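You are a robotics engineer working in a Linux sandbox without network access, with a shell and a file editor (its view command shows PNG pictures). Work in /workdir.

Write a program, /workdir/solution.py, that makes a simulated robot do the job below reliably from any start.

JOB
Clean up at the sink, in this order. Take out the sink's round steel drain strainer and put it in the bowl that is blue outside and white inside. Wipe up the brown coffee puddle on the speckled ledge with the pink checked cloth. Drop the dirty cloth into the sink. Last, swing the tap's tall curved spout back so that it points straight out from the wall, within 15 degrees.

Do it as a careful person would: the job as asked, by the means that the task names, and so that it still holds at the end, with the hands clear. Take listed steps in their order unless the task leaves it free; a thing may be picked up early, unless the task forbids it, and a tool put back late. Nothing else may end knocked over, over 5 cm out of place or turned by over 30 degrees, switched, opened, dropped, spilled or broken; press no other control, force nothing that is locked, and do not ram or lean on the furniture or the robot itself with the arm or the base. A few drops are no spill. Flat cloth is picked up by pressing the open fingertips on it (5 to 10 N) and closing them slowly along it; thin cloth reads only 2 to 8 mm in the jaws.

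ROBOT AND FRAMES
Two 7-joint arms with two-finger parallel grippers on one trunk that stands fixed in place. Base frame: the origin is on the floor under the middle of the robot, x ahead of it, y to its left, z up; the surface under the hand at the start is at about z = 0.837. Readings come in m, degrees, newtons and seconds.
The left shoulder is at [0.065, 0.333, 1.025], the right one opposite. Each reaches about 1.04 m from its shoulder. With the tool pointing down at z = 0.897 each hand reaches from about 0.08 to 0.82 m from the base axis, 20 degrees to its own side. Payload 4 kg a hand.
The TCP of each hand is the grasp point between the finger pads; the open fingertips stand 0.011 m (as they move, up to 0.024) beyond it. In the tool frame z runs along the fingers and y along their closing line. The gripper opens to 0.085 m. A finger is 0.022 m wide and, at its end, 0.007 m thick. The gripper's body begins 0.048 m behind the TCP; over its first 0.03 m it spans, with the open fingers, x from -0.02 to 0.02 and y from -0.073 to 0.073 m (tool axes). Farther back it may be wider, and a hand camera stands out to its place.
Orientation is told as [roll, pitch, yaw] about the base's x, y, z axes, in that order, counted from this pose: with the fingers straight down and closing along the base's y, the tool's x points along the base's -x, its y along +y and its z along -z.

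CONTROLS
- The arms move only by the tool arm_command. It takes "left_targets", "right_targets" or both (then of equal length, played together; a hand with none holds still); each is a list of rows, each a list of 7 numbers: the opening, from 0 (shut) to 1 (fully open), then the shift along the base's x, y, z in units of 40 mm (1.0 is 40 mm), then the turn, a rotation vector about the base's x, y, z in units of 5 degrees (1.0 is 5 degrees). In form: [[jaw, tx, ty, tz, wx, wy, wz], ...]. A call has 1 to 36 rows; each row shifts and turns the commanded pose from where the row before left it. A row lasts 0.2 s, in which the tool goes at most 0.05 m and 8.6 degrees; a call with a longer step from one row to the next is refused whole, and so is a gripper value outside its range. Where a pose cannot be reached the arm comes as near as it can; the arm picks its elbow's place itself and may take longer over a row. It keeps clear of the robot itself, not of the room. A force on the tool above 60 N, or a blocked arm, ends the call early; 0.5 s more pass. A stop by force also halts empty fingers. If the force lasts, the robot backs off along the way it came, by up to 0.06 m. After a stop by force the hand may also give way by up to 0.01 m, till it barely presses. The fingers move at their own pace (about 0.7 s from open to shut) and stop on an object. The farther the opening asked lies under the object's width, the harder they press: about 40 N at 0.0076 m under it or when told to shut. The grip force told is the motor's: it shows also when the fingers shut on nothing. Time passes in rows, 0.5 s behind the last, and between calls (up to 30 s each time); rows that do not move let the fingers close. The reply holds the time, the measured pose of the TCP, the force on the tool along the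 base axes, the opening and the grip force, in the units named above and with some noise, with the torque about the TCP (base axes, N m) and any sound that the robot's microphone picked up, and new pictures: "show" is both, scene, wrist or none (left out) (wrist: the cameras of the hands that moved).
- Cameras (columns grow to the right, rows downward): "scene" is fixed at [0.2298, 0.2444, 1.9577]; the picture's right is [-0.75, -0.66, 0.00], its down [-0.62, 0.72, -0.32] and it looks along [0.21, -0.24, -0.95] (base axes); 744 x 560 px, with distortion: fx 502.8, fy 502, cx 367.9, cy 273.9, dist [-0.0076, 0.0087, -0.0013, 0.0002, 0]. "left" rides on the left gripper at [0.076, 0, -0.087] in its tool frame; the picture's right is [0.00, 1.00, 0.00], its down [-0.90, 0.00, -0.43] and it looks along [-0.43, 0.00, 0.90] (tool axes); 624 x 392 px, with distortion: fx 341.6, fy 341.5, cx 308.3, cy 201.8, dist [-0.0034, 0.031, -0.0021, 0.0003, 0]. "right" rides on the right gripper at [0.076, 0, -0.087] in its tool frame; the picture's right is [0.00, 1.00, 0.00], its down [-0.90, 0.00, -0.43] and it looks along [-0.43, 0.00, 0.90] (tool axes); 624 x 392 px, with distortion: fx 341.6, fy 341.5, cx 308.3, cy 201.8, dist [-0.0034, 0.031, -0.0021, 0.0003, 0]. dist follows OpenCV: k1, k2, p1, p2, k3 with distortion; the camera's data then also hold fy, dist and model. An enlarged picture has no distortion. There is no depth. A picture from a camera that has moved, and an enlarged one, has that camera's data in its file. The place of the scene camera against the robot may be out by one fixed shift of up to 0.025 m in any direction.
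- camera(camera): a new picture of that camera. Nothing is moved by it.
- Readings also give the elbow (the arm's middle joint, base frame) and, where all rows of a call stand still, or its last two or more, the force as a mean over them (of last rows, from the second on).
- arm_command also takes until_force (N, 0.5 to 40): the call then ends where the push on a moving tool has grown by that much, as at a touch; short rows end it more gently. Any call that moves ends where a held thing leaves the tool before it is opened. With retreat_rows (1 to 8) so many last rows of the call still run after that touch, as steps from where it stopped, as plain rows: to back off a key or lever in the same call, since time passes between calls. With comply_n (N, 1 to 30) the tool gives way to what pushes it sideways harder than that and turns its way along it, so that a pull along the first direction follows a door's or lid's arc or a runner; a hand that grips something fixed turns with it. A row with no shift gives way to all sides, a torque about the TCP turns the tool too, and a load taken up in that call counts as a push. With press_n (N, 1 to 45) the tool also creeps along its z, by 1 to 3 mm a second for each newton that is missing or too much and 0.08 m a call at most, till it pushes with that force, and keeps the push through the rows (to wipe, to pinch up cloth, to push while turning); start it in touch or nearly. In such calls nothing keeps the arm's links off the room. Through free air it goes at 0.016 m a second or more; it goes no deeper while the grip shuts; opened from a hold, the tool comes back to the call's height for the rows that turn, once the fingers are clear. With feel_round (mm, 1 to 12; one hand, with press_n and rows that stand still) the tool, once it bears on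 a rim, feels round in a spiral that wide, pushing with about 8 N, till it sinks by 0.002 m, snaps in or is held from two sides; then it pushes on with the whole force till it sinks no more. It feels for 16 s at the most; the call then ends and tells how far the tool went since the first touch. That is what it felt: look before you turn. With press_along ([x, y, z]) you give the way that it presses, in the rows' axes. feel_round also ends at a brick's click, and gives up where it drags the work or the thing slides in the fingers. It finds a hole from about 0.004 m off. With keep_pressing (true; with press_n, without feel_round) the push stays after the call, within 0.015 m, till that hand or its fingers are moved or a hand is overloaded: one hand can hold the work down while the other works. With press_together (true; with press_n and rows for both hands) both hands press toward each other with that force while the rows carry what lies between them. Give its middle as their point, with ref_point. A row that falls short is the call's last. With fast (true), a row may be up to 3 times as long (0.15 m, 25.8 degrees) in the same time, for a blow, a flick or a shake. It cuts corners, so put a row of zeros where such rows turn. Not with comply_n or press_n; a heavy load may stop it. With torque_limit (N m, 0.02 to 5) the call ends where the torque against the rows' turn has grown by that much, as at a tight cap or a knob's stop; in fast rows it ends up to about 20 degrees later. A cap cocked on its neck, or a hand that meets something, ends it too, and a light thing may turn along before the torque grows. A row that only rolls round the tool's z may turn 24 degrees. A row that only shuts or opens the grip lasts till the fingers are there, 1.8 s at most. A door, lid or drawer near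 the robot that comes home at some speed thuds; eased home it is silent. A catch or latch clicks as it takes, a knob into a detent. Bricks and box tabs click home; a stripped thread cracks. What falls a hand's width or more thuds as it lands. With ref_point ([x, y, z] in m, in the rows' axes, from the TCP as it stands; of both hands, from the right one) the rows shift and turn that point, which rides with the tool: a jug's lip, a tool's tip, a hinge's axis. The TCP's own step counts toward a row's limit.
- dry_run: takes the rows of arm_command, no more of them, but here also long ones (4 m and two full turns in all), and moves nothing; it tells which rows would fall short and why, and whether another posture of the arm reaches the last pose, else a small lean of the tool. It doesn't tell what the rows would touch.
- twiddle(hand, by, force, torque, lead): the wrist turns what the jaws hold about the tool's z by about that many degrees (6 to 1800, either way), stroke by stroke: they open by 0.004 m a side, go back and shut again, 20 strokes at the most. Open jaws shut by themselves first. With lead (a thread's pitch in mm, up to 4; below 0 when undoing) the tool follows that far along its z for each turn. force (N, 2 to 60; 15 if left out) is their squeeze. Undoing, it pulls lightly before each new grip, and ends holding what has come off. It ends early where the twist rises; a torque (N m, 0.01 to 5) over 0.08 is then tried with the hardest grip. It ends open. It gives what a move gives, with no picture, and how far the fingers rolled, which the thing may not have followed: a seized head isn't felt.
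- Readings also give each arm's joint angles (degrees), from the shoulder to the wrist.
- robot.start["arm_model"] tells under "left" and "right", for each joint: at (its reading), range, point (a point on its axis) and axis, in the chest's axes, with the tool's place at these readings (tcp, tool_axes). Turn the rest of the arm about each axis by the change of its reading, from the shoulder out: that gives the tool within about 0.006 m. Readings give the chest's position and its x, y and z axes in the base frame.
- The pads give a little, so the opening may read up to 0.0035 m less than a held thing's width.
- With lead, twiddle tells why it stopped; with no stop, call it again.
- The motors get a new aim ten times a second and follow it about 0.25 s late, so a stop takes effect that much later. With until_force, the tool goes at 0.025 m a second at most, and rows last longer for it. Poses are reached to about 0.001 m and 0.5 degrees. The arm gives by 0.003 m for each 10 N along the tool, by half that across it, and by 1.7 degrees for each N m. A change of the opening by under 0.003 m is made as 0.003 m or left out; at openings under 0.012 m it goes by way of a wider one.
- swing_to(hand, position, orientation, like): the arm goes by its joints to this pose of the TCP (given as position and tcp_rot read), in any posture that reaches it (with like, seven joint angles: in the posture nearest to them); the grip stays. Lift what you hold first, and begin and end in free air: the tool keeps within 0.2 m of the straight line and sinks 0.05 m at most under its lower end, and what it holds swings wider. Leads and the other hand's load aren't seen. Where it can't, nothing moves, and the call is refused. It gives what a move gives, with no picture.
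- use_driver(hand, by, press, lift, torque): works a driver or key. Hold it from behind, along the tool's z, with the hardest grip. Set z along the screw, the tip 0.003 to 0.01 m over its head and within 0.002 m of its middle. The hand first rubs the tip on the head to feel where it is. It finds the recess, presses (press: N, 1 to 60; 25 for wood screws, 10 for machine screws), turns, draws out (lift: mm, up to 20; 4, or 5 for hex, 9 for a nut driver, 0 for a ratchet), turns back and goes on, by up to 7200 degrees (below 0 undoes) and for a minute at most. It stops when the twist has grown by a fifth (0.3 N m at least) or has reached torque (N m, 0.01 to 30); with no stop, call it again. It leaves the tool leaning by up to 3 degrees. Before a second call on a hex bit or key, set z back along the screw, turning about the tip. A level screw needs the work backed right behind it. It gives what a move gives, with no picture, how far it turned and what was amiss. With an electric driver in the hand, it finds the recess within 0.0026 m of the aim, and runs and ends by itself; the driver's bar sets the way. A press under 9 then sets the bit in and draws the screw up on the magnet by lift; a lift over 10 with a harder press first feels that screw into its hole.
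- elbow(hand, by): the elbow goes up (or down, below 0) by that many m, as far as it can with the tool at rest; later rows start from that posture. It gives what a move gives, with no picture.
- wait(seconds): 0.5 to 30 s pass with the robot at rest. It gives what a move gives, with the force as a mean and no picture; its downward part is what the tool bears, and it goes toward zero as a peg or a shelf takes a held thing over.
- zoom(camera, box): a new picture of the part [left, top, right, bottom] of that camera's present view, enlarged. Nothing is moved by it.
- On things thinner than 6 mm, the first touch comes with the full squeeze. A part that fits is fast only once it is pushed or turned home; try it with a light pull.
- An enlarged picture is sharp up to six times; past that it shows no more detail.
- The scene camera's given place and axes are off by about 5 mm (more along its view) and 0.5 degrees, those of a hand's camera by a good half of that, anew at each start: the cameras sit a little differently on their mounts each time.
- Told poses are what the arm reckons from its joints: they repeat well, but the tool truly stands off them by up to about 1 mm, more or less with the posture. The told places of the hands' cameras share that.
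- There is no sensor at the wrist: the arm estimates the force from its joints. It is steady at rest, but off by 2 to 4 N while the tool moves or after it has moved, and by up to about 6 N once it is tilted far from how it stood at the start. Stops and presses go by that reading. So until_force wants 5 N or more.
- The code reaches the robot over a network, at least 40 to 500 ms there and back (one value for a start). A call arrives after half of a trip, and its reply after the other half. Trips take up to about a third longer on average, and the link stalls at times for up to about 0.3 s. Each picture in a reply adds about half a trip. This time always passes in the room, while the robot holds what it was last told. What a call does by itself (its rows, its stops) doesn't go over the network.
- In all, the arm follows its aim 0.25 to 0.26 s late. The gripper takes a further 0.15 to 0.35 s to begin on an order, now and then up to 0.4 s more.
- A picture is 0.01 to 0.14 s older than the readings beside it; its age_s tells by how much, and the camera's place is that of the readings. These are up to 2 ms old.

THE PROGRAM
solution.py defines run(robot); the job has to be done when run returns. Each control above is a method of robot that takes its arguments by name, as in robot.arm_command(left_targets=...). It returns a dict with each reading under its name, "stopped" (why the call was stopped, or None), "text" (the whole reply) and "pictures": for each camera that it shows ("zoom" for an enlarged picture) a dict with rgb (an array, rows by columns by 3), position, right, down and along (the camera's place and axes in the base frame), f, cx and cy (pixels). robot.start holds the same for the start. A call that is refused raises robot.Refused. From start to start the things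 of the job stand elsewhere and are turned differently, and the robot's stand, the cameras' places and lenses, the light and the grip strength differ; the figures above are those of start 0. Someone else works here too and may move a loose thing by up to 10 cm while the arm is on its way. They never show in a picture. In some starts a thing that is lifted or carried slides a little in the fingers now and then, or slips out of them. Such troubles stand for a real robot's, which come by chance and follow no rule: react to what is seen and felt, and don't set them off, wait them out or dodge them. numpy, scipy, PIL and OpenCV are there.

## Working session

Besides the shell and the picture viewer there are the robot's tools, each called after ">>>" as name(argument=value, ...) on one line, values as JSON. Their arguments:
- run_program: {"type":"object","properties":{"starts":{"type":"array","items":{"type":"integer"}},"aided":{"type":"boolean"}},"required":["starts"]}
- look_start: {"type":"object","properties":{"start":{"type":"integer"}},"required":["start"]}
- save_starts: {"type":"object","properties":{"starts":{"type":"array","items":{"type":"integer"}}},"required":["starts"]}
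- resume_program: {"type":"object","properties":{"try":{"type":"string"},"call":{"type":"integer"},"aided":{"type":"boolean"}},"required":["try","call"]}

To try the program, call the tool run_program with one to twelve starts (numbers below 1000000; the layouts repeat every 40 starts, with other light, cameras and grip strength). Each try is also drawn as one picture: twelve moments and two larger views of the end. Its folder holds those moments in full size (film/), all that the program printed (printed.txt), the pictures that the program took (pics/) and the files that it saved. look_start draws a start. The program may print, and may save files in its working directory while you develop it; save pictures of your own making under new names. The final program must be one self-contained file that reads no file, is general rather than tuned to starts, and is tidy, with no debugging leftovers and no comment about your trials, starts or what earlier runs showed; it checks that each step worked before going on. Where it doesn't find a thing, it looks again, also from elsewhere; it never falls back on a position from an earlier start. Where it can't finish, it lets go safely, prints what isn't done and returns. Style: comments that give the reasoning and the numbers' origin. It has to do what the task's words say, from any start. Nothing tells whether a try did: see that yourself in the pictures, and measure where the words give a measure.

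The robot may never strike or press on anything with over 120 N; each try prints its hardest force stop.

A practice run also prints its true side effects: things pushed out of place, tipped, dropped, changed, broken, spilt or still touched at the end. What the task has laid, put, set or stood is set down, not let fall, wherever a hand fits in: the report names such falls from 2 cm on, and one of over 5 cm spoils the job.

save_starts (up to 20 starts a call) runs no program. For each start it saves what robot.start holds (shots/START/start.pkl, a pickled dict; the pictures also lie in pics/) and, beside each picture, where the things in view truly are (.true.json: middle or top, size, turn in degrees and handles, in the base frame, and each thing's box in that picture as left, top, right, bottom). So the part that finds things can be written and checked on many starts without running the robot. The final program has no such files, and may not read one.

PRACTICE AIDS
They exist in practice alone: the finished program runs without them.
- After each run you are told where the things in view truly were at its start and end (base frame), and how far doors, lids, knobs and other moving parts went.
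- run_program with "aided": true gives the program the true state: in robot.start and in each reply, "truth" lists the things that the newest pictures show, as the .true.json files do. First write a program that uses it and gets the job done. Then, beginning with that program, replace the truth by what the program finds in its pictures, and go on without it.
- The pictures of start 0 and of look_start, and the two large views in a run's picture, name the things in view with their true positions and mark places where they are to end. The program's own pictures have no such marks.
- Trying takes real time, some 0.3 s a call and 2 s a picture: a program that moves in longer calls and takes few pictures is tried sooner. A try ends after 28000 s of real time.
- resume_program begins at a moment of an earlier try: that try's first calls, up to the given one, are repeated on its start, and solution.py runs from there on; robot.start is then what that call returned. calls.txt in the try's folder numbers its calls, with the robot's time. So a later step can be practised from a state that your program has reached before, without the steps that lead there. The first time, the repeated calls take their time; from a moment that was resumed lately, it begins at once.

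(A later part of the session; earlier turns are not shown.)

>>> run_program(starts=[10,14,15,18,19,21,22,26,27,30,37,38], aided=true)

```text
start 10: the program ran to its end; ended at 121 s after 64 calls; force stops 0; side effects: none; picture: runs/012_start10/film.png
truly, at the start (base frame, m): sink strainer middle [0.793, 0.251, 0.62], turned -78.0 degrees; cereal bowl middle [0.298, -0.01, 0.871], turned 161.0 degrees; checked cloth middle [0.562, 0.163, 0.847], its own corners [[0.491, 0.113, 0.848], [0.487, 0.195, 0.842], [0.487, 0.197, 0.855], [0.484, 0.13, 0.852]], 19% lying open; sink top [0.789, 0.254, 0.643], turned -90.0 degrees; tap spout middle [0.999, 0.253, 1.075], turned to 45.0 degrees (shut 0.0, open 60.0)
truly, at the end (base frame, m): sink strainer middle [0.301, -0.01, 0.863], turned -122.0 degrees; cereal bowl middle [0.298, -0.01, 0.871], turned 161.0 degrees; checked cloth middle [0.784, 0.256, 0.651], its own corners [[0.725, 0.209, 0.65], [0.719, 0.287, 0.645], [0.712, 0.294, 0.655], [0.71, 0.226, 0.653]], 16% lying open; sink top [0.789, 0.254, 0.643], turned -90.0 degrees; tap spout middle [0.999, 0.254, 1.075], turned to 3.9 degrees (shut 0.0, open 60.0); tap nozzle middle [0.843, 0.257, 1.047], turned to -0.9 degrees (shut 0.0, open 28.0); tap lever middle [0.959, 0.255, 0.96], turned to 0.0 degrees (shut 0.0, open 90.0); tap hose middle [0.944, 0.257, 1.183], turned to -0.1 degrees (shut 0.0, open 22.0)
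truly, parts that move: tap spout turns from 0 (shut) to 60 (open) degrees: 45 at the start, 3.9 to 45 on the way, 3.9 at the end; cleaner spray trigger turns from 0 (shut) to 22 (open) degrees: -0 at the start, -0 to -0 on the way, -0 at the end; tap nozzle turns from 0 (shut) to 28 (open) degrees: -0 at the start, -0.9 to -0 on the way, -0.9 at the end; tap hose turns from 0 (shut) to 22 (open) degrees: -0 at the start, -0.1 to -0 on the way, -0.1 at the end; tap lever turns from 0 (shut) to 90 (open) degrees: 0 at the start, 0 to 0 on the way, 0 at the end; top counter drawer slides from 0 (shut) to 380 (open) mm: 0 at the start, 0 to 0 on the way, 0 at the end
Done: find the sink
Done: put the strainer in the bowl
Done: wipe up the puddle
Done: drop the cloth into the sink
Done: swing the spout straight

start 14: the program ran to its end; ended at 142 s after 64 calls; force stops 0; side effects: none; picture: runs/012_start14/film.png
truly, at the start (base frame, m): sink strainer middle [0.793, 0.201, 0.62], turned -78.0 degrees; cereal bowl middle [0.369, 0.006, 0.871], turned -53.0 degrees; checked cloth middle [0.562, 0.113, 0.847], its own corners [[0.491, 0.063, 0.848], [0.487, 0.145, 0.842], [0.487, 0.147, 0.855], [0.484, 0.08, 0.852]], 19% lying open; sink top [0.789, 0.204, 0.643], turned -90.0 degrees; tap spout middle [0.999, 0.203, 1.075], turned to 45.0 degrees (shut 0.0, open 60.0)
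truly, at the end (base frame, m): sink strainer middle [0.371, 0.008, 0.863], turned -114.0 degrees; cereal bowl middle [0.369, 0.006, 0.871], turned -53.0 degrees; checked cloth middle [0.784, 0.202, 0.651], its own corners [[0.714, 0.17, 0.65], [0.723, 0.245, 0.647], [0.721, 0.251, 0.659], [0.704, 0.186, 0.654]], 17% lying open; sink top [0.789, 0.204, 0.643], turned -90.0 degrees; tap spout middle [0.999, 0.204, 1.075], turned to 4.2 degrees (shut 0.0, open 60.0); tap nozzle middle [0.843, 0.206, 1.047], turned to -0.8 degrees (shut 0.0, open 28.0); tap lever middle [0.959, 0.205, 0.96], turned to 0.0 degrees (shut 0.0, open 90.0); tap hose middle [0.944, 0.207, 1.183], turned to -0.2 degrees (shut 0.0, open 22.0)
truly, parts that move: tap spout turns from 0 (shut) to 60 (open) degrees: 45 at the start, 4.2 to 45 on the way, 4.2 at the end; tap nozzle turns from 0 (shut) to 28 (open) degrees: -0 at the start, -0.8 to -0 on the way, -0.8 at the end; tap hose turns from 0 (shut) to 22 (open) degrees: -0 at the start, -0.2 to -0 on the way, -0.2 at the end; tap lever turns from 0 (shut) to 90 (open) degrees: 0 at the start, 0 to 0 on the way, 0 at the end; right sink cupboard door turns from 0 (shut) to 100 (open) degrees: 0 at the start, 0 to 0 on the way, 0 at the end; left sink cupboard door turns from 0 (shut) to 80 (open) degrees: 0 at the start, 0 to 0 on the way, 0 at the end
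Done: find the sink
Done: put the strainer in the bowl
Done: wipe up the puddle
Done: drop the cloth into the sink
Done: swing the spout straight

start 15: the program ran to its end; ended at 83 s after 55 calls; force stops 0; side effects: none; picture: runs/012_start15/film.png
truly, at the start (base frame, m): sink strainer middle [0.793, 0.251, 0.62], turned -78.0 degrees; cereal bowl middle [0.287, 0.048, 0.871], turned 7.0 degrees; checked cloth middle [0.562, 0.163, 0.847], its own corners [[0.491, 0.113, 0.848], [0.487, 0.195, 0.842], [0.487, 0.197, 0.855], [0.484, 0.13, 0.852]], 19% lying open; sink top [0.789, 0.254, 0.643], turned -90.0 degrees; tap spout middle [0.999, 0.253, 1.075], turned to 45.0 degrees (shut 0.0, open 60.0)
truly, at the end (base frame, m): sink strainer middle [0.792, 0.25, 0.62], turned -74.0 degrees; cereal bowl middle [0.287, 0.048, 0.871], turned 7.0 degrees; checked cloth middle [0.562, 0.163, 0.847], its own corners [[0.491, 0.113, 0.848], [0.487, 0.195, 0.842], [0.487, 0.197, 0.855], [0.484, 0.13, 0.852]], 19% lying open; sink top [0.789, 0.254, 0.643], turned -90.0 degrees; tap spout middle [0.999, 0.253, 1.075], turned to 45.0 degrees (shut 0.0, open 60.0); tap nozzle middle [0.878, 0.151, 1.048], turned to -0.0 degrees (shut 0.0, open 28.0); cleaner spray head middle [0.392, -0.682, 0.953], turned -20.0 degrees; cleaner spray trigger middle [0.37, -0.673, 1.014], turned to -0.0 degrees (shut 0.0, open 22.0); tap lever middle [0.959, 0.255, 0.96], turned to 0.0 degrees (shut 0.0, open 90.0); nozzle cap middle [0.415, -0.788, 1.031], turned -110.0 degrees; tap hose middle [0.956, 0.22, 1.183], turned to -0.0 degrees (shut 0.0, open 22.0); cleaner spray bottle middle [0.41, -0.688, 0.921], turned -20.0 degrees; mug middle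 [0.288, -0.68, 0.884], turned 70.0 degrees; washing-up liquid middle [0.415, -0.788, 0.935], turned -110.0 degrees; sponge middle [0.29, -0.578, 0.853]; tumbler middle [0.29, -0.795, 0.883], turned -90.0 degrees
truly, parts that move: tap spout turns from 0 (shut) to 60 (open) degrees: 45 at the start, 45 to 45 on the way, 45 at the end; cleaner spray trigger turns from 0 (shut) to 22 (open) degrees: -0 at the start, -0 to -0 on the way, -0 at the end; tap nozzle turns from 0 (shut) to 28 (open) degrees: -0 at the start, -0 to -0 on the way, -0 at the end; tap hose turns from 0 (shut) to 22 (open) degrees: -0 at the start, -0 to -0 on the way, -0 at the end; tap lever turns from 0 (shut) to 90 (open) degrees: 0 at the start, 0 to 0 on the way, 0 at the end; right sink cupboard door turns from 0 (shut) to 100 (open) degrees: 0 at the start, 0 to 0 on the way, 0 at the end
Done: find the sink
Trying again: the strainer did not come to rest on the bowl's floor
Trying again: the strainer did not come to rest on the bowl's floor
Trying again: the strainer did not come to rest on the bowl's floor
Trying again: the strainer did not come to rest on the bowl's floor
Not done: put the strainer in the bowl; wipe up the puddle; drop the cloth into the sink; swing the spout straight (the strainer did not come to rest on the bowl's floor)

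start 18: the program ran to its end; ended at 141 s after 64 calls; force stops 0; side effects: none; picture: runs/012_start18/film.png
truly, at the start (base frame, m): sink strainer middle [0.793, 0.201, 0.62], turned -78.0 degrees; cereal bowl middle [0.353, -0.25, 0.871], turned 75.0 degrees; checked cloth middle [0.562, 0.113, 0.847], its own corners [[0.491, 0.063, 0.848], [0.487, 0.145, 0.842], [0.487, 0.147, 0.855], [0.484, 0.08, 0.852]], 19% lying open; sink top [0.789, 0.204, 0.643], turned -90.0 degrees; tap spout middle [0.999, 0.203, 1.075], turned to 45.0 degrees (shut 0.0, open 60.0)
truly, at the end (base frame, m): sink strainer middle [0.355, -0.248, 0.863], turned -131.0 degrees; cereal bowl middle [0.353, -0.25, 0.871], turned 75.0 degrees; checked cloth middle [0.785, 0.203, 0.65], its own corners [[0.717, 0.165, 0.648], [0.725, 0.246, 0.644], [0.718, 0.248, 0.655], [0.705, 0.183, 0.65]], 17% lying open; sink top [0.789, 0.204, 0.643], turned -90.0 degrees; tap spout middle [0.999, 0.204, 1.075], turned to 4.4 degrees (shut 0.0, open 60.0); tap nozzle middle [0.843, 0.206, 1.047], turned to -1.0 degrees (shut 0.0, open 28.0); tap lever middle [0.959, 0.206, 0.96], turned to 0.0 degrees (shut 0.0, open 90.0); tap hose middle [0.944, 0.207, 1.183], turned to -0.1 degrees (shut 0.0, open 22.0)
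truly, parts that move: tap spout turns from 0 (shut) to 60 (open) degrees: 45 at the start, 4.4 to 45 on the way, 4.4 at the end; tap nozzle turns from 0 (shut) to 28 (open) degrees: -0 at the start, -1 to -0 on the way, -1 at the end; tap hose turns from 0 (shut) to 22 (open) degrees: -0 at the start, -0.1 to -0 on the way, -0.1 at the end; tap lever turns from 0 (shut) to 90 (open) degrees: 0 at the start, 0 to 0 on the way, 0 at the end; top counter drawer slides from 0 (shut) to 380 (open) mm: 0 at the start, 0 to 0 on the way, 0 at the end; right sink cupboard door turns from 0 (shut) to 100 (open) degrees: 0 at the start, 0 to 0 on the way, 0 at the end; left sink cupboard door turns from 0 (shut) to 80 (open) degrees: 0 at the start, 0 to 0 on the way, 0 at the end
Done: find the sink
Done: put the strainer in the bowl
Done: wipe up the puddle
Done: drop the cloth into the sink
Done: swing the spout straight

start 19: the program ran to its end; ended at 148 s after 67 calls; force stops 0; side effects: none; picture: runs/012_start19/film.png
truly, at the start (base frame, m): sink strainer middle [0.793, 0.251, 0.62], turned -78.0 degrees; cereal bowl middle [0.325, 0.033, 0.871], turned -114.0 degrees; checked cloth middle [0.562, 0.163, 0.847], its own corners [[0.491, 0.113, 0.848], [0.487, 0.195, 0.842], [0.487, 0.197, 0.855], [0.484, 0.13, 0.852]], 19% lying open; sink top [0.789, 0.254, 0.643], turned -90.0 degrees
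truly, at the end (base frame, m): sink strainer middle [0.327, 0.033, 0.863], turned -116.0 degrees; cereal bowl middle [0.325, 0.033, 0.871], turned -114.0 degrees; checked cloth middle [0.781, 0.251, 0.652], its own corners [[0.714, 0.212, 0.65], [0.714, 0.285, 0.647], [0.711, 0.292, 0.658], [0.703, 0.226, 0.656]], 17% lying open; sink top [0.789, 0.254, 0.643], turned -90.0 degrees; tap spout middle [0.999, 0.254, 1.075], turned to 4.8 degrees (shut 0.0, open 60.0); tap nozzle middle [0.843, 0.254, 1.047], turned to -0.9 degrees (shut 0.0, open 28.0); tap lever middle [0.959, 0.255, 0.96], turned to 0.0 degrees (shut 0.0, open 90.0); tap hose middle [0.944, 0.256, 1.183], turned to -0.2 degrees (shut 0.0, open 22.0)
truly, parts that move: tap nozzle turns from 0 (shut) to 28 (open) degrees: -0 at the start, -0.9 to -0 on the way, -0.9 at the end; tap lever turns from 0 (shut) to 90 (open) degrees: 0 at the start, 0 to 0 on the way, 0 at the end; tap spout turns from 0 (shut) to 60 (open) degrees: 45 at the start, 4.8 to 45 on the way, 4.8 at the end; tap hose turns from 0 (shut) to 22 (open) degrees: -0 at the start, -0.2 to -0 on the way, -0.2 at the end
Done: find the sink
Done: put the strainer in the bowl
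Done: wipe up the puddle
Done: drop the cloth into the sink
Done: swing the spout straight

start 21: the program ran to its end; ended at 120 s after 71 calls; force stops 0; side effects: none; picture: runs/012_start21/film.png
truly, at the start (base frame, m): sink strainer middle [0.793, 0.251, 0.62], turned -78.0 degrees; cereal bowl middle [0.401, -0.022, 0.871], turned -93.0 degrees; checked cloth middle [0.562, 0.163, 0.847], its own corners [[0.491, 0.113, 0.848], [0.487, 0.195, 0.842], [0.487, 0.197, 0.855], [0.484, 0.13, 0.852]], 19% lying open; sink top [0.789, 0.254, 0.643], turned -90.0 degrees; tap spout middle [0.999, 0.253, 1.075], turned to 45.0 degrees (shut 0.0, open 60.0)
truly, at the end (base frame, m): sink strainer middle [0.403, -0.024, 0.863], turned -116.0 degrees; cereal bowl middle [0.401, -0.022, 0.871], turned -93.0 degrees; checked cloth middle [0.784, 0.245, 0.651], its own corners [[0.713, 0.208, 0.65], [0.722, 0.285, 0.647], [0.72, 0.291, 0.66], [0.704, 0.226, 0.656]], 17% lying open; sink top [0.789, 0.254, 0.643], turned -90.0 degrees; tap spout middle [0.999, 0.254, 1.075], turned to 5.0 degrees (shut 0.0, open 60.0); tap nozzle middle [0.843, 0.254, 1.047], turned to -0.7 degrees (shut 0.0, open 28.0); tap lever middle [0.959, 0.255, 0.96], turned to 0.0 degrees (shut 0.0, open 90.0); tap hose middle [0.944, 0.256, 1.183], turned to -0.1 degrees (shut 0.0, open 22.0)
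truly, parts that move: tap spout turns from 0 (shut) to 60 (open) degrees: 45 at the start, 5 to 45 on the way, 5 at the end; cleaner spray trigger turns from 0 (shut) to 22 (open) degrees: -0 at the start, -0 to -0 on the way, -0 at the end; tap nozzle turns from 0 (shut) to 28 (open) degrees: -0 at the start, -0.7 to -0 on the way, -0.7 at the end; tap hose turns from 0 (shut) to 22 (open) degrees: -0 at the start, -0.1 to -0 on the way, -0.1 at the end; tap lever turns from 0 (shut) to 90 (open) degrees: 0 at the start, 0 to 0 on the way, 0 at the end; top counter drawer slides from 0 (shut) to 380 (open) mm: 0 at the start, 0 to 0 on the way, 0 at the end
Done: find the sink
Done: put the strainer in the bowl
Done: wipe up the puddle
Done: drop the cloth into the sink
Trying again: the spout was not found
Done: swing the spout straight

start 22: the program ran to its end; ended at 145 s after 64 calls; force stops 0; side effects: none; picture: runs/012_start22/film.png
truly, at the start (base frame, m): sink strainer middle [0.793, 0.301, 0.62], turned -78.0 degrees; cereal bowl middle [0.434, -0.271, 0.871], turned 171.0 degrees; checked cloth middle [0.562, 0.213, 0.847], its own corners [[0.491, 0.163, 0.848], [0.487, 0.245, 0.842], [0.487, 0.247, 0.855], [0.484, 0.18, 0.852]], 19% lying open; sink top [0.789, 0.304, 0.643], turned -90.0 degrees; tap spout middle [0.999, 0.303, 1.075], turned to 45.0 degrees (shut 0.0, open 60.0)
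truly, at the end (base frame, m): cereal bowl middle [0.434, -0.271, 0.871], turned 172.0 degrees; checked cloth middle [0.782, 0.303, 0.652], its own corners [[0.718, 0.262, 0.649], [0.717, 0.338, 0.647], [0.712, 0.341, 0.658], [0.705, 0.275, 0.654]], 17% lying open; sink top [0.789, 0.304, 0.643], turned -90.0 degrees; tap spout middle [0.999, 0.304, 1.075], turned to 4.7 degrees (shut 0.0, open 60.0); tap nozzle middle [0.843, 0.305, 1.047], turned to -0.9 degrees (shut 0.0, open 28.0); tap lever middle [0.959, 0.305, 0.96], turned to 0.0 degrees (shut 0.0, open 90.0); tap hose middle [0.944, 0.306, 1.183], turned to -0.1 degrees (shut 0.0, open 22.0)
truly, parts that move: tap spout turns from 0 (shut) to 60 (open) degrees: 45 at the start, 4.7 to 45 on the way, 4.7 at the end; tap nozzle turns from 0 (shut) to 28 (open) degrees: -0 at the start, -0.9 to -0 on the way, -0.9 at the end; tap hose turns from 0 (shut) to 22 (open) degrees: -0 at the start, -0.1 to -0 on the way, -0.1 at the end; tap lever turns from 0 (shut) to 90 (open) degrees: 0 at the start, 0 to 0 on the way, 0 at the end; top counter drawer slides from 0 (shut) to 380 (open) mm: 0 at the start, 0 to 0 on the way, 0 at the end; middle counter drawer slides from 0 (shut) to 380 (open) mm: 0 at the start, 0 to 0 on the way, 0 at the end
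Done: find the sink
Done: put the strainer in the bowl
Done: wipe up the puddle
Done: drop the cloth into the sink
Done: swing the spout straight

start 26: the program ran to its end; ended at 129 s after 67 calls; force stops 0; side effects: none; picture: runs/012_start26/film.png
truly, at the start (base frame, m): sink strainer middle [0.843, 0.301, 0.62], turned -78.0 degrees; cereal bowl middle [0.422, -0.009, 0.871], turned 176.0 degrees; checked cloth middle [0.612, 0.213, 0.847], its own corners [[0.541, 0.163, 0.848], [0.537, 0.245, 0.842], [0.537, 0.247, 0.855], [0.534, 0.18, 0.852]], 19% lying open; sink top [0.839, 0.304, 0.643], turned -90.0 degrees
truly, at the end (base frame, m): sink strainer middle [0.425, -0.009, 0.863], turned -113.0 degrees; cereal bowl middle [0.422, -0.009, 0.871], turned 176.0 degrees; checked cloth middle [0.834, 0.303, 0.65], its own corners [[0.771, 0.254, 0.65], [0.769, 0.334, 0.646], [0.761, 0.339, 0.656], [0.758, 0.271, 0.652]], 17% lying open; sink top [0.839, 0.304, 0.643], turned -90.0 degrees; tap spout middle [1.049, 0.304, 1.075], turned to 4.6 degrees (shut 0.0, open 60.0); tap nozzle middle [0.894, 0.305, 1.046], turned to -1.3 degrees (shut 0.0, open 28.0); tap lever middle [1.009, 0.305, 0.96], turned to 0.0 degrees (shut 0.0, open 90.0)
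truly, parts that move: tap nozzle turns from 0 (shut) to 28 (open) degrees: -0 at the start, -1.3 to -0 on the way, -1.3 at the end; tap lever turns from 0 (shut) to 90 (open) degrees: 0 at the start, 0 to 0 on the way, 0 at the end; tap spout turns from 0 (shut) to 60 (open) degrees: 45 at the start, 4.6 to 45 on the way, 4.6 at the end
Done: find the sink
Done: put the strainer in the bowl
Done: wipe up the puddle
Done: drop the cloth into the sink
Done: swing the spout straight

start 27: the program ran to its end; ended at 135 s after 64 calls; force stops 0; side effects: none; picture: runs/012_start27/film.png
truly, at the start (base frame, m): sink strainer middle [0.793, 0.251, 0.62], turned -78.0 degrees; cereal bowl middle [0.356, -0.237, 0.871], turned 180.0 degrees; checked cloth middle [0.562, 0.163, 0.847], its own corners [[0.491, 0.113, 0.848], [0.487, 0.195, 0.842], [0.487, 0.197, 0.855], [0.484, 0.13, 0.852]], 19% lying open; sink top [0.789, 0.254, 0.643], turned -90.0 degrees; tap spout middle [0.999, 0.253, 1.075], turned to 45.0 degrees (shut 0.0, open 60.0)
truly, at the end (base frame, m): sink strainer middle [0.36, -0.236, 0.864], turned -131.0 degrees; cereal bowl middle [0.356, -0.237, 0.871], turned 180.0 degrees; checked cloth middle [0.785, 0.255, 0.651], its own corners [[0.724, 0.208, 0.65], [0.72, 0.286, 0.645], [0.714, 0.294, 0.654], [0.709, 0.226, 0.652]], 16% lying open; sink top [0.789, 0.254, 0.643], turned -90.0 degrees; tap spout middle [0.999, 0.254, 1.075], turned to 3.9 degrees (shut 0.0, open 60.0); tap nozzle middle [0.843, 0.257, 1.047], turned to -0.7 degrees (shut 0.0, open 28.0); tap lever middle [0.959, 0.255, 0.96], turned to 0.0 degrees (shut 0.0, open 90.0); tap hose middle [0.944, 0.257, 1.183], turned to -0.1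 degrees (shut 0.0, open 22.0)
truly, parts that move: tap spout turns from 0 (shut) to 60 (open) degrees: 45 at the start, 3.9 to 45 on the way, 3.9 at the end; tap nozzle turns from 0 (shut) to 28 (open) degrees: -0 at the start, -0.7 to -0 on the way, -0.7 at the end; tap hose turns from 0 (shut) to 22 (open) degrees: -0 at the start, -0.1 to -0 on the way, -0.1 at the end; tap lever turns from 0 (shut) to 90 (open) degrees: 0 at the start, 0 to 0 on the way, 0 at the end; right sink cupboard door turns from 0 (shut) to 100 (open) degrees: 0 at the start, 0 to 0 on the way, 0 at the end; left sink cupboard door turns from 0 (shut) to 80 (open) degrees: 0 at the start, 0 to 0 on the way, 0 at the end
Done: find the sink
Done: put the strainer in the bowl
Done: wipe up the puddle
Done: drop the cloth into the sink
Done: swing the spout straight

start 30: the program ran to its end; ended at 132 s after 64 calls; force stops 0; side effects: none; picture: runs/012_start30/film.png
truly, at the start (base frame, m): sink strainer middle [0.843, 0.301, 0.62], turned -78.0 degrees; cereal bowl middle [0.415, -0.229, 0.871], turned 139.0 degrees; checked cloth middle [0.612, 0.213, 0.847], its own corners [[0.541, 0.163, 0.848], [0.537, 0.245, 0.842], [0.537, 0.247, 0.855], [0.534, 0.18, 0.852]], 19% lying open; sink top [0.839, 0.304, 0.643], turned -90.0 degrees; tap spout middle [1.049, 0.303, 1.075], turned to 45.0 degrees (shut 0.0, open 60.0)
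truly, at the end (base frame, m): sink strainer middle [0.417, -0.227, 0.863], turned -125.0 degrees; cereal bowl middle [0.415, -0.229, 0.871], turned 139.0 degrees; checked cloth middle [0.835, 0.305, 0.65], its own corners [[0.774, 0.255, 0.648], [0.768, 0.334, 0.644], [0.761, 0.34, 0.654], [0.76, 0.272, 0.65]], 17% lying open; sink top [0.839, 0.304, 0.643], turned -90.0 degrees; tap spout middle [1.049, 0.304, 1.075], turned to 3.5 degrees (shut 0.0, open 60.0); tap nozzle middle [0.894, 0.308, 1.046], turned to -1.1 degrees (shut 0.0, open 28.0); tap lever middle [1.009, 0.305, 0.96], turned to 0.0 degrees (shut 0.0, open 90.0); tap hose middle [0.994, 0.307, 1.183], turned to -0.2 degrees (shut 0.0, open 22.0)
truly, parts that move: tap spout turns from 0 (shut) to 60 (open) degrees: 45 at the start, 3.5 to 45 on the way, 3.5 at the end; tap nozzle turns from 0 (shut) to 28 (open) degrees: -0 at the start, -1.1 to -0 on the way, -1.1 at the end; tap hose turns from 0 (shut) to 22 (open) degrees: -0 at the start, -0.2 to -0 on the way, -0.2 at the end; tap lever turns from 0 (shut) to 90 (open) degrees: 0 at the start, 0 to 0 on the way, 0 at the end; top counter drawer slides from 0 (shut) to 380 (open) mm: 0 at the start, 0 to 0 on the way, 0 at the end; middle counter drawer slides from 0 (shut) to 380 (open) mm: 0 at the start, 0 to 0 on the way, 0 at the end; right sink cupboard door turns from 0 (shut) to 100 (open) degrees: 0 at the start, 0 to 0 on the way, 0 at the end; left sink cupboard door turns from 0 (shut) to 80 (open) degrees: 0 at the start, 0 to 0 on the way, 0 at the end
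Done: find the sink
Done: put the strainer in the bowl
Done: wipe up the puddle
Done: drop the cloth into the sink
Done: swing the spout straight

start 37: the program ran to its end; ended at 136 s after 64 calls; force stops 0; side effects: none; picture: runs/012_start37/film.png
truly, at the start (base frame, m): sink strainer middle [0.793, 0.251, 0.62], turned -78.0 degrees; cereal bowl middle [0.375, -0.198, 0.871], turned -38.0 degrees; checked cloth middle [0.562, 0.163, 0.847], its own corners [[0.491, 0.113, 0.848], [0.487, 0.195, 0.842], [0.487, 0.197, 0.855], [0.484, 0.13, 0.852]], 19% lying open; sink top [0.789, 0.254, 0.643], turned -90.0 degrees; tap spout middle [0.999, 0.253, 1.075], turned to 45.0 degrees (shut 0.0, open 60.0)
truly, at the end (base frame, m): sink strainer middle [0.378, -0.197, 0.864], turned -129.0 degrees; cereal bowl middle [0.375, -0.198, 0.871], turned -38.0 degrees; checked cloth middle [0.779, 0.255, 0.652], its own corners [[0.711, 0.217, 0.649], [0.713, 0.291, 0.647], [0.709, 0.294, 0.66], [0.702, 0.228, 0.654]], 17% lying open; sink top [0.789, 0.254, 0.643], turned -90.0 degrees; tap spout middle [0.999, 0.254, 1.075], turned to 3.3 degrees (shut 0.0, open 60.0); tap nozzle middle [0.843, 0.259, 1.047], turned to -0.7 degrees (shut 0.0, open 28.0); tap lever middle [0.959, 0.256, 0.96], turned to 0.0 degrees (shut 0.0, open 90.0); tap hose middle [0.944, 0.258, 1.183], turned to -0.2 degrees (shut 0.0, open 22.0)
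truly, parts that move: tap spout turns from 0 (shut) to 60 (open) degrees: 45 at the start, 3.3 to 45 on the way, 3.3 at the end; cleaner spray trigger turns from 0 (shut) to 22 (open) degrees: -0 at the start, -0 to -0 on the way, -0 at the end; tap nozzle turns from 0 (shut) to 28 (open) degrees: -0 at the start, -0.7 to -0 on the way, -0.7 at the end; tap hose turns from 0 (shut) to 22 (open) degrees: -0 at the start, -0.2 to -0 on the way, -0.2 at the end; tap lever turns from 0 (shut) to 90 (open) degrees: 0 at the start, 0 to 0 on the way, 0 at the end; top counter drawer slides from 0 (shut) to 380 (open) mm: 0 at the start, 0 to 0 on the way, 0 at the end
Done: find the sink
Done: put the strainer in the bowl
Done: wipe up the puddle
Done: drop the cloth into the sink
Done: swing the spout straight

start 38: the program ran to its end; ended at 130 s after 64 calls; force stops 0; side effects: none; picture: runs/012_start38/film.png
truly, at the start (base frame, m): sink strainer middle [0.793, 0.251, 0.62], turned -78.0 degrees; cereal bowl middle [0.355, 0.061, 0.871], turned -173.0 degrees; checked cloth middle [0.562, 0.163, 0.847], its own corners [[0.491, 0.113, 0.848], [0.487, 0.195, 0.842], [0.487, 0.197, 0.855], [0.484, 0.13, 0.852]], 19% lying open; sink top [0.789, 0.254, 0.643], turned -90.0 degrees; tap spout middle [0.999, 0.253, 1.075], turned to 45.0 degrees (shut 0.0, open 60.0)
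truly, at the end (base frame, m): sink strainer middle [0.355, 0.062, 0.863], turned -112.0 degrees; cereal bowl middle [0.355, 0.061, 0.871], turned -173.0 degrees; checked cloth middle [0.781, 0.252, 0.652], its own corners [[0.715, 0.213, 0.649], [0.717, 0.287, 0.647], [0.714, 0.295, 0.657], [0.703, 0.23, 0.656]], 16% lying open; sink top [0.789, 0.254, 0.643], turned -90.0 degrees; tap spout middle [0.999, 0.254, 1.075], turned to 4.1 degrees (shut 0.0, open 60.0); tap nozzle middle [0.843, 0.256, 1.047], turned to -1.0 degrees (shut 0.0, open 28.0); tap lever middle [0.959, 0.255, 0.96], turned to 0.0 degrees (shut 0.0, open 90.0); tap hose middle [0.944, 0.257, 1.183], turned to -0.1 degrees (shut 0.0, open 22.0)
truly, parts that move: tap spout turns from 0 (shut) to 60 (open) degrees: 45 at the start, 4.1 to 45 on the way, 4.1 at the end; cleaner spray trigger turns from 0 (shut) to 22 (open) degrees: -0 at the start, -0 to -0 on the way, -0 at the end; tap nozzle turns from 0 (shut) to 28 (open) degrees: -0 at the start, -1 to -0 on the way, -1 at the end; tap hose turns from 0 (shut) to 22 (open) degrees: -0 at the start, -0.1 to -0 on the way, -0.1 at the end; tap lever turns from 0 (shut) to 90 (open) degrees: 0 at the start, 0 to 0 on the way, 0 at the end; right sink cupboard door turns from 0 (shut) to 100 (open) degrees: 0 at the start, 0 to 0 on the way, 0 at the end
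Done: find the sink
Done: put the strainer in the bowl
Done: wipe up the puddle
Done: drop the cloth into the sink
Done: swing the spout straight
```

```bash
cd /workdir
grep -A22 "#16 " runs/012_start15/log.txt | cut -c1-330 | grep -v "find_\|blue"; echo; grep -hE "fit_spout" runs/012_start*/log.txt | cut -c18-60 | paste - - ; grep -h "text:" runs/012_start*/log.txt | cut -c1-120 | sort | uniq -c | sort -rn | head
```

```text
  #16 arm_command left n=21 {} t=33.0 p=[0.2987, 0.0657, 0.9997] r=[0.1, 16.3, 132.4] q=[ 28   0 -19 119   0  46   0] F=[2.4, -0.2, 1.0] gap=0.0112 gf=32.8 real=10 
       truth: [('strainer', [0.299, 0.065, 0.966], 1, -115.0), ('bowl', [0.287, 0.048, 0.871], 0, 7.0), ('cloth', [0.562, 0.163, 0.847], None, None)]
  #17 camera {'camera': 'left'} t=33.0
       truth: [('strainer', [0.299, 0.065, 0.966], 1, -115.0), ('bowl', [0.287, 0.048, 0.871], 0, 7.0), ('cloth', [0.562, 0.163, 0.847], None, None)]
  #18 arm_command left n=3 {} t=34.5 p=[0.2857, 0.048, 0.9509] r=[-0.2, 15.7, 128.9] q=[ 31   5 -22 124   4  36  -4] F=[3.0, -0.3, 1.2] gap=0.0112 gf=32.7 real=3 
       truth: [('strainer', [0.286, 0.048, 0.917], 1, -119.0), ('bowl', [0.287, 0.048, 0.871], 0, 7.0), ('cloth', [0.562, 0.163, 0.847], None, None)]
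  #19 camera {'camera': 'left'} t=34.5
       truth: [('strainer', [0.286, 0.048, 0.917], 1, -119.0), ('bowl', [0.287, 0.048, 0.871], 0, 7.0), ('cloth', [0.562, 0.163, 0.847], None, None)]
  #20 arm_command left n=4 {} t=36.3 p=[0.2851, 0.0484, 0.9051] r=[-0.2, 15.7, 128.8] q=[ 34  11 -20 129  10  26 -10] F=[0.4, 0.1, 1.5] gap=0.0112 gf=32.7 real=3 
       truth: [('strainer', [0.285, 0.048, 0.872], 1, -119.0), ('bowl', [0.287, 0.048, 0.871], 0, 7.0), ('cloth', [0.562, 0.163, 0.847], None, None)]
  #21 arm_command left n=9 {'until_force': 6.0} t=37.7 p=[0.2856, 0.0474, 0.8968] r=[-0.2, 15.7, 128.8] q=[ 35  12 -19 129  11  24 -12] F=[-0.3, -2.5, 2.3] gap=0.0112 gf=33.0 real=3 stopped in row 4 (left hand): the force on the tool changed by as much as was asked; the commanded pose now lies on the row's line, as far along as 
       truth: [('strainer', [0.286, 0.048, 0.863], 0, -119.0), ('bowl', [0.287, 0.048, 0.871], 0, 7.0), ('cloth', [0.562, 0.163, 0.847], None, None)]
  #22 arm_command left n=8 {'until_force': 6.0} t=38.8 p=[0.2858, 0.0473, 0.8967] r=[-0.2, 16.0, 128.8] q=[ 35  12 -19 130  12  24 -12] F=[-0.7, -1.7, 0.7] gap=0.0112 gf=33.2 real=3 stopped in row 2 (left hand): the force on the tool changed by as much as was asked; the commanded pose now lies on the row's line, as far along as 
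       truth: [('strainer', [0.286, 0.047, 0.863], 0, -119.0), ('bowl', [0.287, 0.048, 0.871], 0, 7.0), ('cloth', [0.562, 0.163, 0.847], None, None)]
** Trying again: the strainer did not come to rest on the bowl's floor
  #23 arm_command left n=4 {} t=40.3 p=[0.284, 0.049, 0.9997] r=[0.0, 15.9, 128.5] q=[ 29   0 -22 118   0  46   0] F=[-0.1, 1.0, -0.5] gap=0.0112 gf=32.8 real=4 
       truth: [('strainer', [0.284, 0.049, 0.966], 0, -119.0), ('bowl', [0.287, 0.048, 0.871], 0, 7.0), ('cloth', [0.562, 0.163, 0.847], None, None)]

 ([1.0002 0.2567], 40.326, 0.359) [0.3s]	 ([0.9997 0.259 ], -0.450, 0.275) [0.4s]
 ([0.9981 0.2067], 40.407, 0.317) [0.4s]	 ([0.9981 0.2082], -0.110, 0.241) [0.4s]
 ([1.     0.2044], 40.749, 0.361) [0.3s]	 ([1.0025 0.2058], -0.030, 0.411) [0.3s]
 ([0.9993 0.2521], 39.812, 0.361) [0.3s]	 ([1.     0.2542], 0.222, 0.393) [0.4s]
 ([1.0002 0.2525], 40.313, 0.370) [0.4s]	 ([0.9996 0.2533], 0.225, 0.112) [0.3s]
 ([1.0077 0.2563], 0.711, 0.218) [0.3s]	 ([0.9966 0.3022], 40.469, 0.337) [0.4s]
 ([0.9981 0.3031], 0.052, 0.365) [0.4s]	 ([1.0441 0.3034], 40.688, 0.331) [0.4s]
 ([1.0467 0.3044], 0.042, 0.404) [0.3s]	 ([0.9987 0.2547], 40.685, 0.324) [0.3s]
 ([1.0006 0.2558], -0.726, 0.173) [0.3s]	 ([1.0469 0.3066], 40.671, 0.327) [0.3s]
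 ([1.0503 0.3096], -0.785, 0.230) [0.4s]	 ([1.0004 0.2585], 40.515, 0.365) [0.4s]
 ([1.0047 0.2582], -1.925, 0.160) [0.4s]	 ([0.9952 0.2551], 40.929, 0.320) [0.3s]
 ([0.9966 0.2562], -0.113, 0.350) [0.3s]	
```

```bash
cd /workdir; for s in 19 21 26; do echo "== $s"; grep -E "until_force|\*\*|inspect" runs/012_start$s/log.txt | sed -E 's/ r=\[[^]]*\] q=\[[^]]*\]//; s/arm_command left //' | cut -c1-150; done; ls runs/012_start21/pics/*left.png | tail -6
```

```text
== 19
** Done: find the sink
  #13 n=7 {'until_force': 8.0} t=29.8 p=[0.7873, 0.2511, 0.6335] F=[-0.3, 1.3, -0.1] gap=0.0235 gf=0.0 real=5 
  #24 n=9 {'until_force': 6.0} t=50.5 p=[0.3221, 0.0378, 0.8867] F=[-0.7, 0.5, 0.9] gap=0.0107 gf=44.3 real=4 stopped in row 6 (left hand): the force 
  #25 n=6 {'until_force': 6.0} t=51.9 p=[0.3224, 0.0375, 0.8868] F=[-0.8, 0.7, 0.9] gap=0.0107 gf=44.7 real=3 stopped in row 2 (left hand): the force 
** Done: put the strainer in the bowl
  #34 n=13 {'until_force': 6.0} t=66.4 p=[0.5534, 0.1603, 0.856] F=[0.8, 0.9, 2.4] gap=0.0853 gf=0.7 real=28 stopped in row 10 (left hand): the force 
  #35 n=6 {'until_force': 6.0} t=68.0 p=[0.5533, 0.1606, 0.8556] F=[1.7, 1.4, 3.4] gap=0.0853 gf=0.7 real=23 stopped in row 3 (left hand): the force o
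     inspect_ledge -> <1571 pts [0.3239 0.189  0.837 ]..[0.4079 0.295  0.837 ]> [0.1s]
  #42 n=8 {'until_force': 6.0} t=86.6 p=[0.337, 0.1631, 0.8711] F=[0.2, 2.3, 1.3] gap=0.0185 gf=39.7 real=75 stopped in row 7 (left hand): the force o
  #43 n=4 {'until_force': 6.0} t=88.2 p=[0.337, 0.1634, 0.8699] F=[-0.3, 2.3, 2.9] gap=0.0185 gf=39.4 real=41 stopped in row 3 (left hand): the force 
     inspect_ledge -> None [0.0s]
** Done: wipe up the puddle
** Done: drop the cloth into the sink
  #60 n=12 {'until_force': 8.0} t=131.1 p=[0.8662, 0.1408, 1.0055] F=[0.1, 3.2, -0.3] gap=0.0512 gf=0.0 real=5 
  #61 n=18 {'until_force': 15} t=137.6 p=[0.8236, 0.2642, 1.0049] F=[0.6, 3.4, -1.3] gap=0.0512 gf=0.6 real=10 
** Done: swing the spout straight
== 21
** Done: find the sink
  #13 n=6 {'until_force': 8.0} t=23.8 p=[0.7887, 0.2501, 0.6345] F=[0.8, -0.2, 0.6] gap=0.0243 gf=0.2 real=3 
  #24 n=10 {'until_force': 6.0} t=39.9 p=[0.3994, -0.0196, 0.8777] F=[0.2, 1.1, 1.1] gap=0.0109 gf=43.2 real=5 stopped in row 8 (left hand): the force
  #25 n=4 {'until_force': 6.0} t=40.9 p=[0.4, -0.0202, 0.8775] F=[0.1, 1.2, 1.6] gap=0.0109 gf=42.7 real=2 stopped in row 2 (left hand): the force on 
** Done: put the strainer in the bowl
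  #34 n=12 {'until_force': 6.0} t=50.8 p=[0.5526, 0.16, 0.8561] F=[1.2, 0.6, 2.3] gap=0.0851 gf=0.4 real=18 stopped in row 10 (left hand): the force o
  #35 n=6 {'until_force': 6.0} t=51.9 p=[0.5531, 0.1598, 0.8556] F=[-0.2, -0.8, 3.2] gap=0.0851 gf=0.4 real=15 stopped in row 3 (left hand): the force
     inspect_ledge -> <1540 pts [0.3264 0.1894 0.837 ]..[0.4104 0.2934 0.837 ]> [0.1s]
  #42 n=9 {'until_force': 6.0} t=68.1 p=[0.3388, 0.1643, 0.87] F=[0.0, 0.4, 2.5] gap=0.0176 gf=40.0 real=55 stopped in row 7 (left hand): the force on
  #43 n=4 {'until_force': 6.0} t=69.2 p=[0.3391, 0.1642, 0.8693] F=[0.2, 0.0, 2.8] gap=0.0176 gf=40.2 real=24 stopped in row 3 (left hand): the force 
     inspect_ledge -> None [0.0s]
** Done: wipe up the puddle
** Done: drop the cloth into the sink
  #60 n=12 {'until_force': 8.0} t=103.9 p=[0.8675, 0.1401, 1.0052] F=[1.2, 3.0, 2.0] gap=0.0509 gf=0.2 real=6 
  #61 n=18 {'until_force': 15} t=109.8 p=[0.8255, 0.2644, 1.0048] F=[0.4, 1.5, 2.1] gap=0.0509 gf=0.6 real=10 
** Trying again: the spout was not found
** Done: swing the spout straight
== 26
** Done: find the sink
  #13 n=7 {'until_force': 8.0} t=26.0 p=[0.8419, 0.301, 0.6327] F=[0.2, 0.7, 1.6] gap=0.024 gf=0.0 real=4 
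  #24 n=9 {'until_force': 6.0} t=43.6 p=[0.4239, -0.0086, 0.877] F=[-2.4, 1.6, 3.1] gap=0.0108 gf=31.6 real=6 stopped in row 8 (left hand): the force 
  #25 n=4 {'until_force': 6.0} t=44.8 p=[0.4241, -0.0083, 0.8767] F=[-1.7, 1.6, 3.4] gap=0.0108 gf=31.0 real=3 stopped in row 2 (left hand): the force
** Done: put the strainer in the bowl
  #34 n=13 {'until_force': 6.0} t=56.5 p=[0.6082, 0.2136, 0.856] F=[-1.2, 2.0, 5.1] gap=0.0853 gf=0.3 real=23 stopped in row 10 (left hand): the force
  #35 n=6 {'until_force': 6.0} t=57.9 p=[0.6088, 0.2134, 0.8552] F=[-2.1, 1.0, 5.6] gap=0.0856 gf=0.6 real=35 stopped in row 3 (left hand): the force 
     inspect_ledge -> <1591 pts [0.3743 0.2429 0.837 ]..[0.4603 0.3489 0.837 ]> [0.1s]
  #42 n=9 {'until_force': 6.0} t=76.2 p=[0.3872, 0.218, 0.8703] F=[-1.0, 0.1, 4.6] gap=0.0188 gf=26.6 real=61 stopped in row 7 (left hand): the force 
  #43 n=4 {'until_force': 6.0} t=77.5 p=[0.3869, 0.218, 0.8693] F=[-1.0, 0.6, 5.9] gap=0.0188 gf=26.1 real=37 stopped in row 3 (left hand): the force 
     inspect_ledge -> None [0.0s]
** Done: wipe up the puddle
** Done: drop the cloth into the sink
  #60 n=11 {'until_force': 8.0} t=115.2 p=[0.9111, 0.1895, 1.0053] F=[-3.3, -3.4, -0.4] gap=0.0512 gf=0.1 real=3 
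  #61 n=18 {'until_force': 15} t=121.3 p=[0.8693, 0.316, 1.0054] F=[-1.4, -4.0, -0.6] gap=0.0512 gf=0.6 real=9 
** Done: swing the spout straight
runs/012_start21/pics/069_left.png
runs/012_start21/pics/071_left.png
runs/012_start21/pics/080_left.png
runs/012_start21/pics/083_left.png
runs/012_start21/pics/085_left.png
runs/012_start21/pics/087_left.png
```

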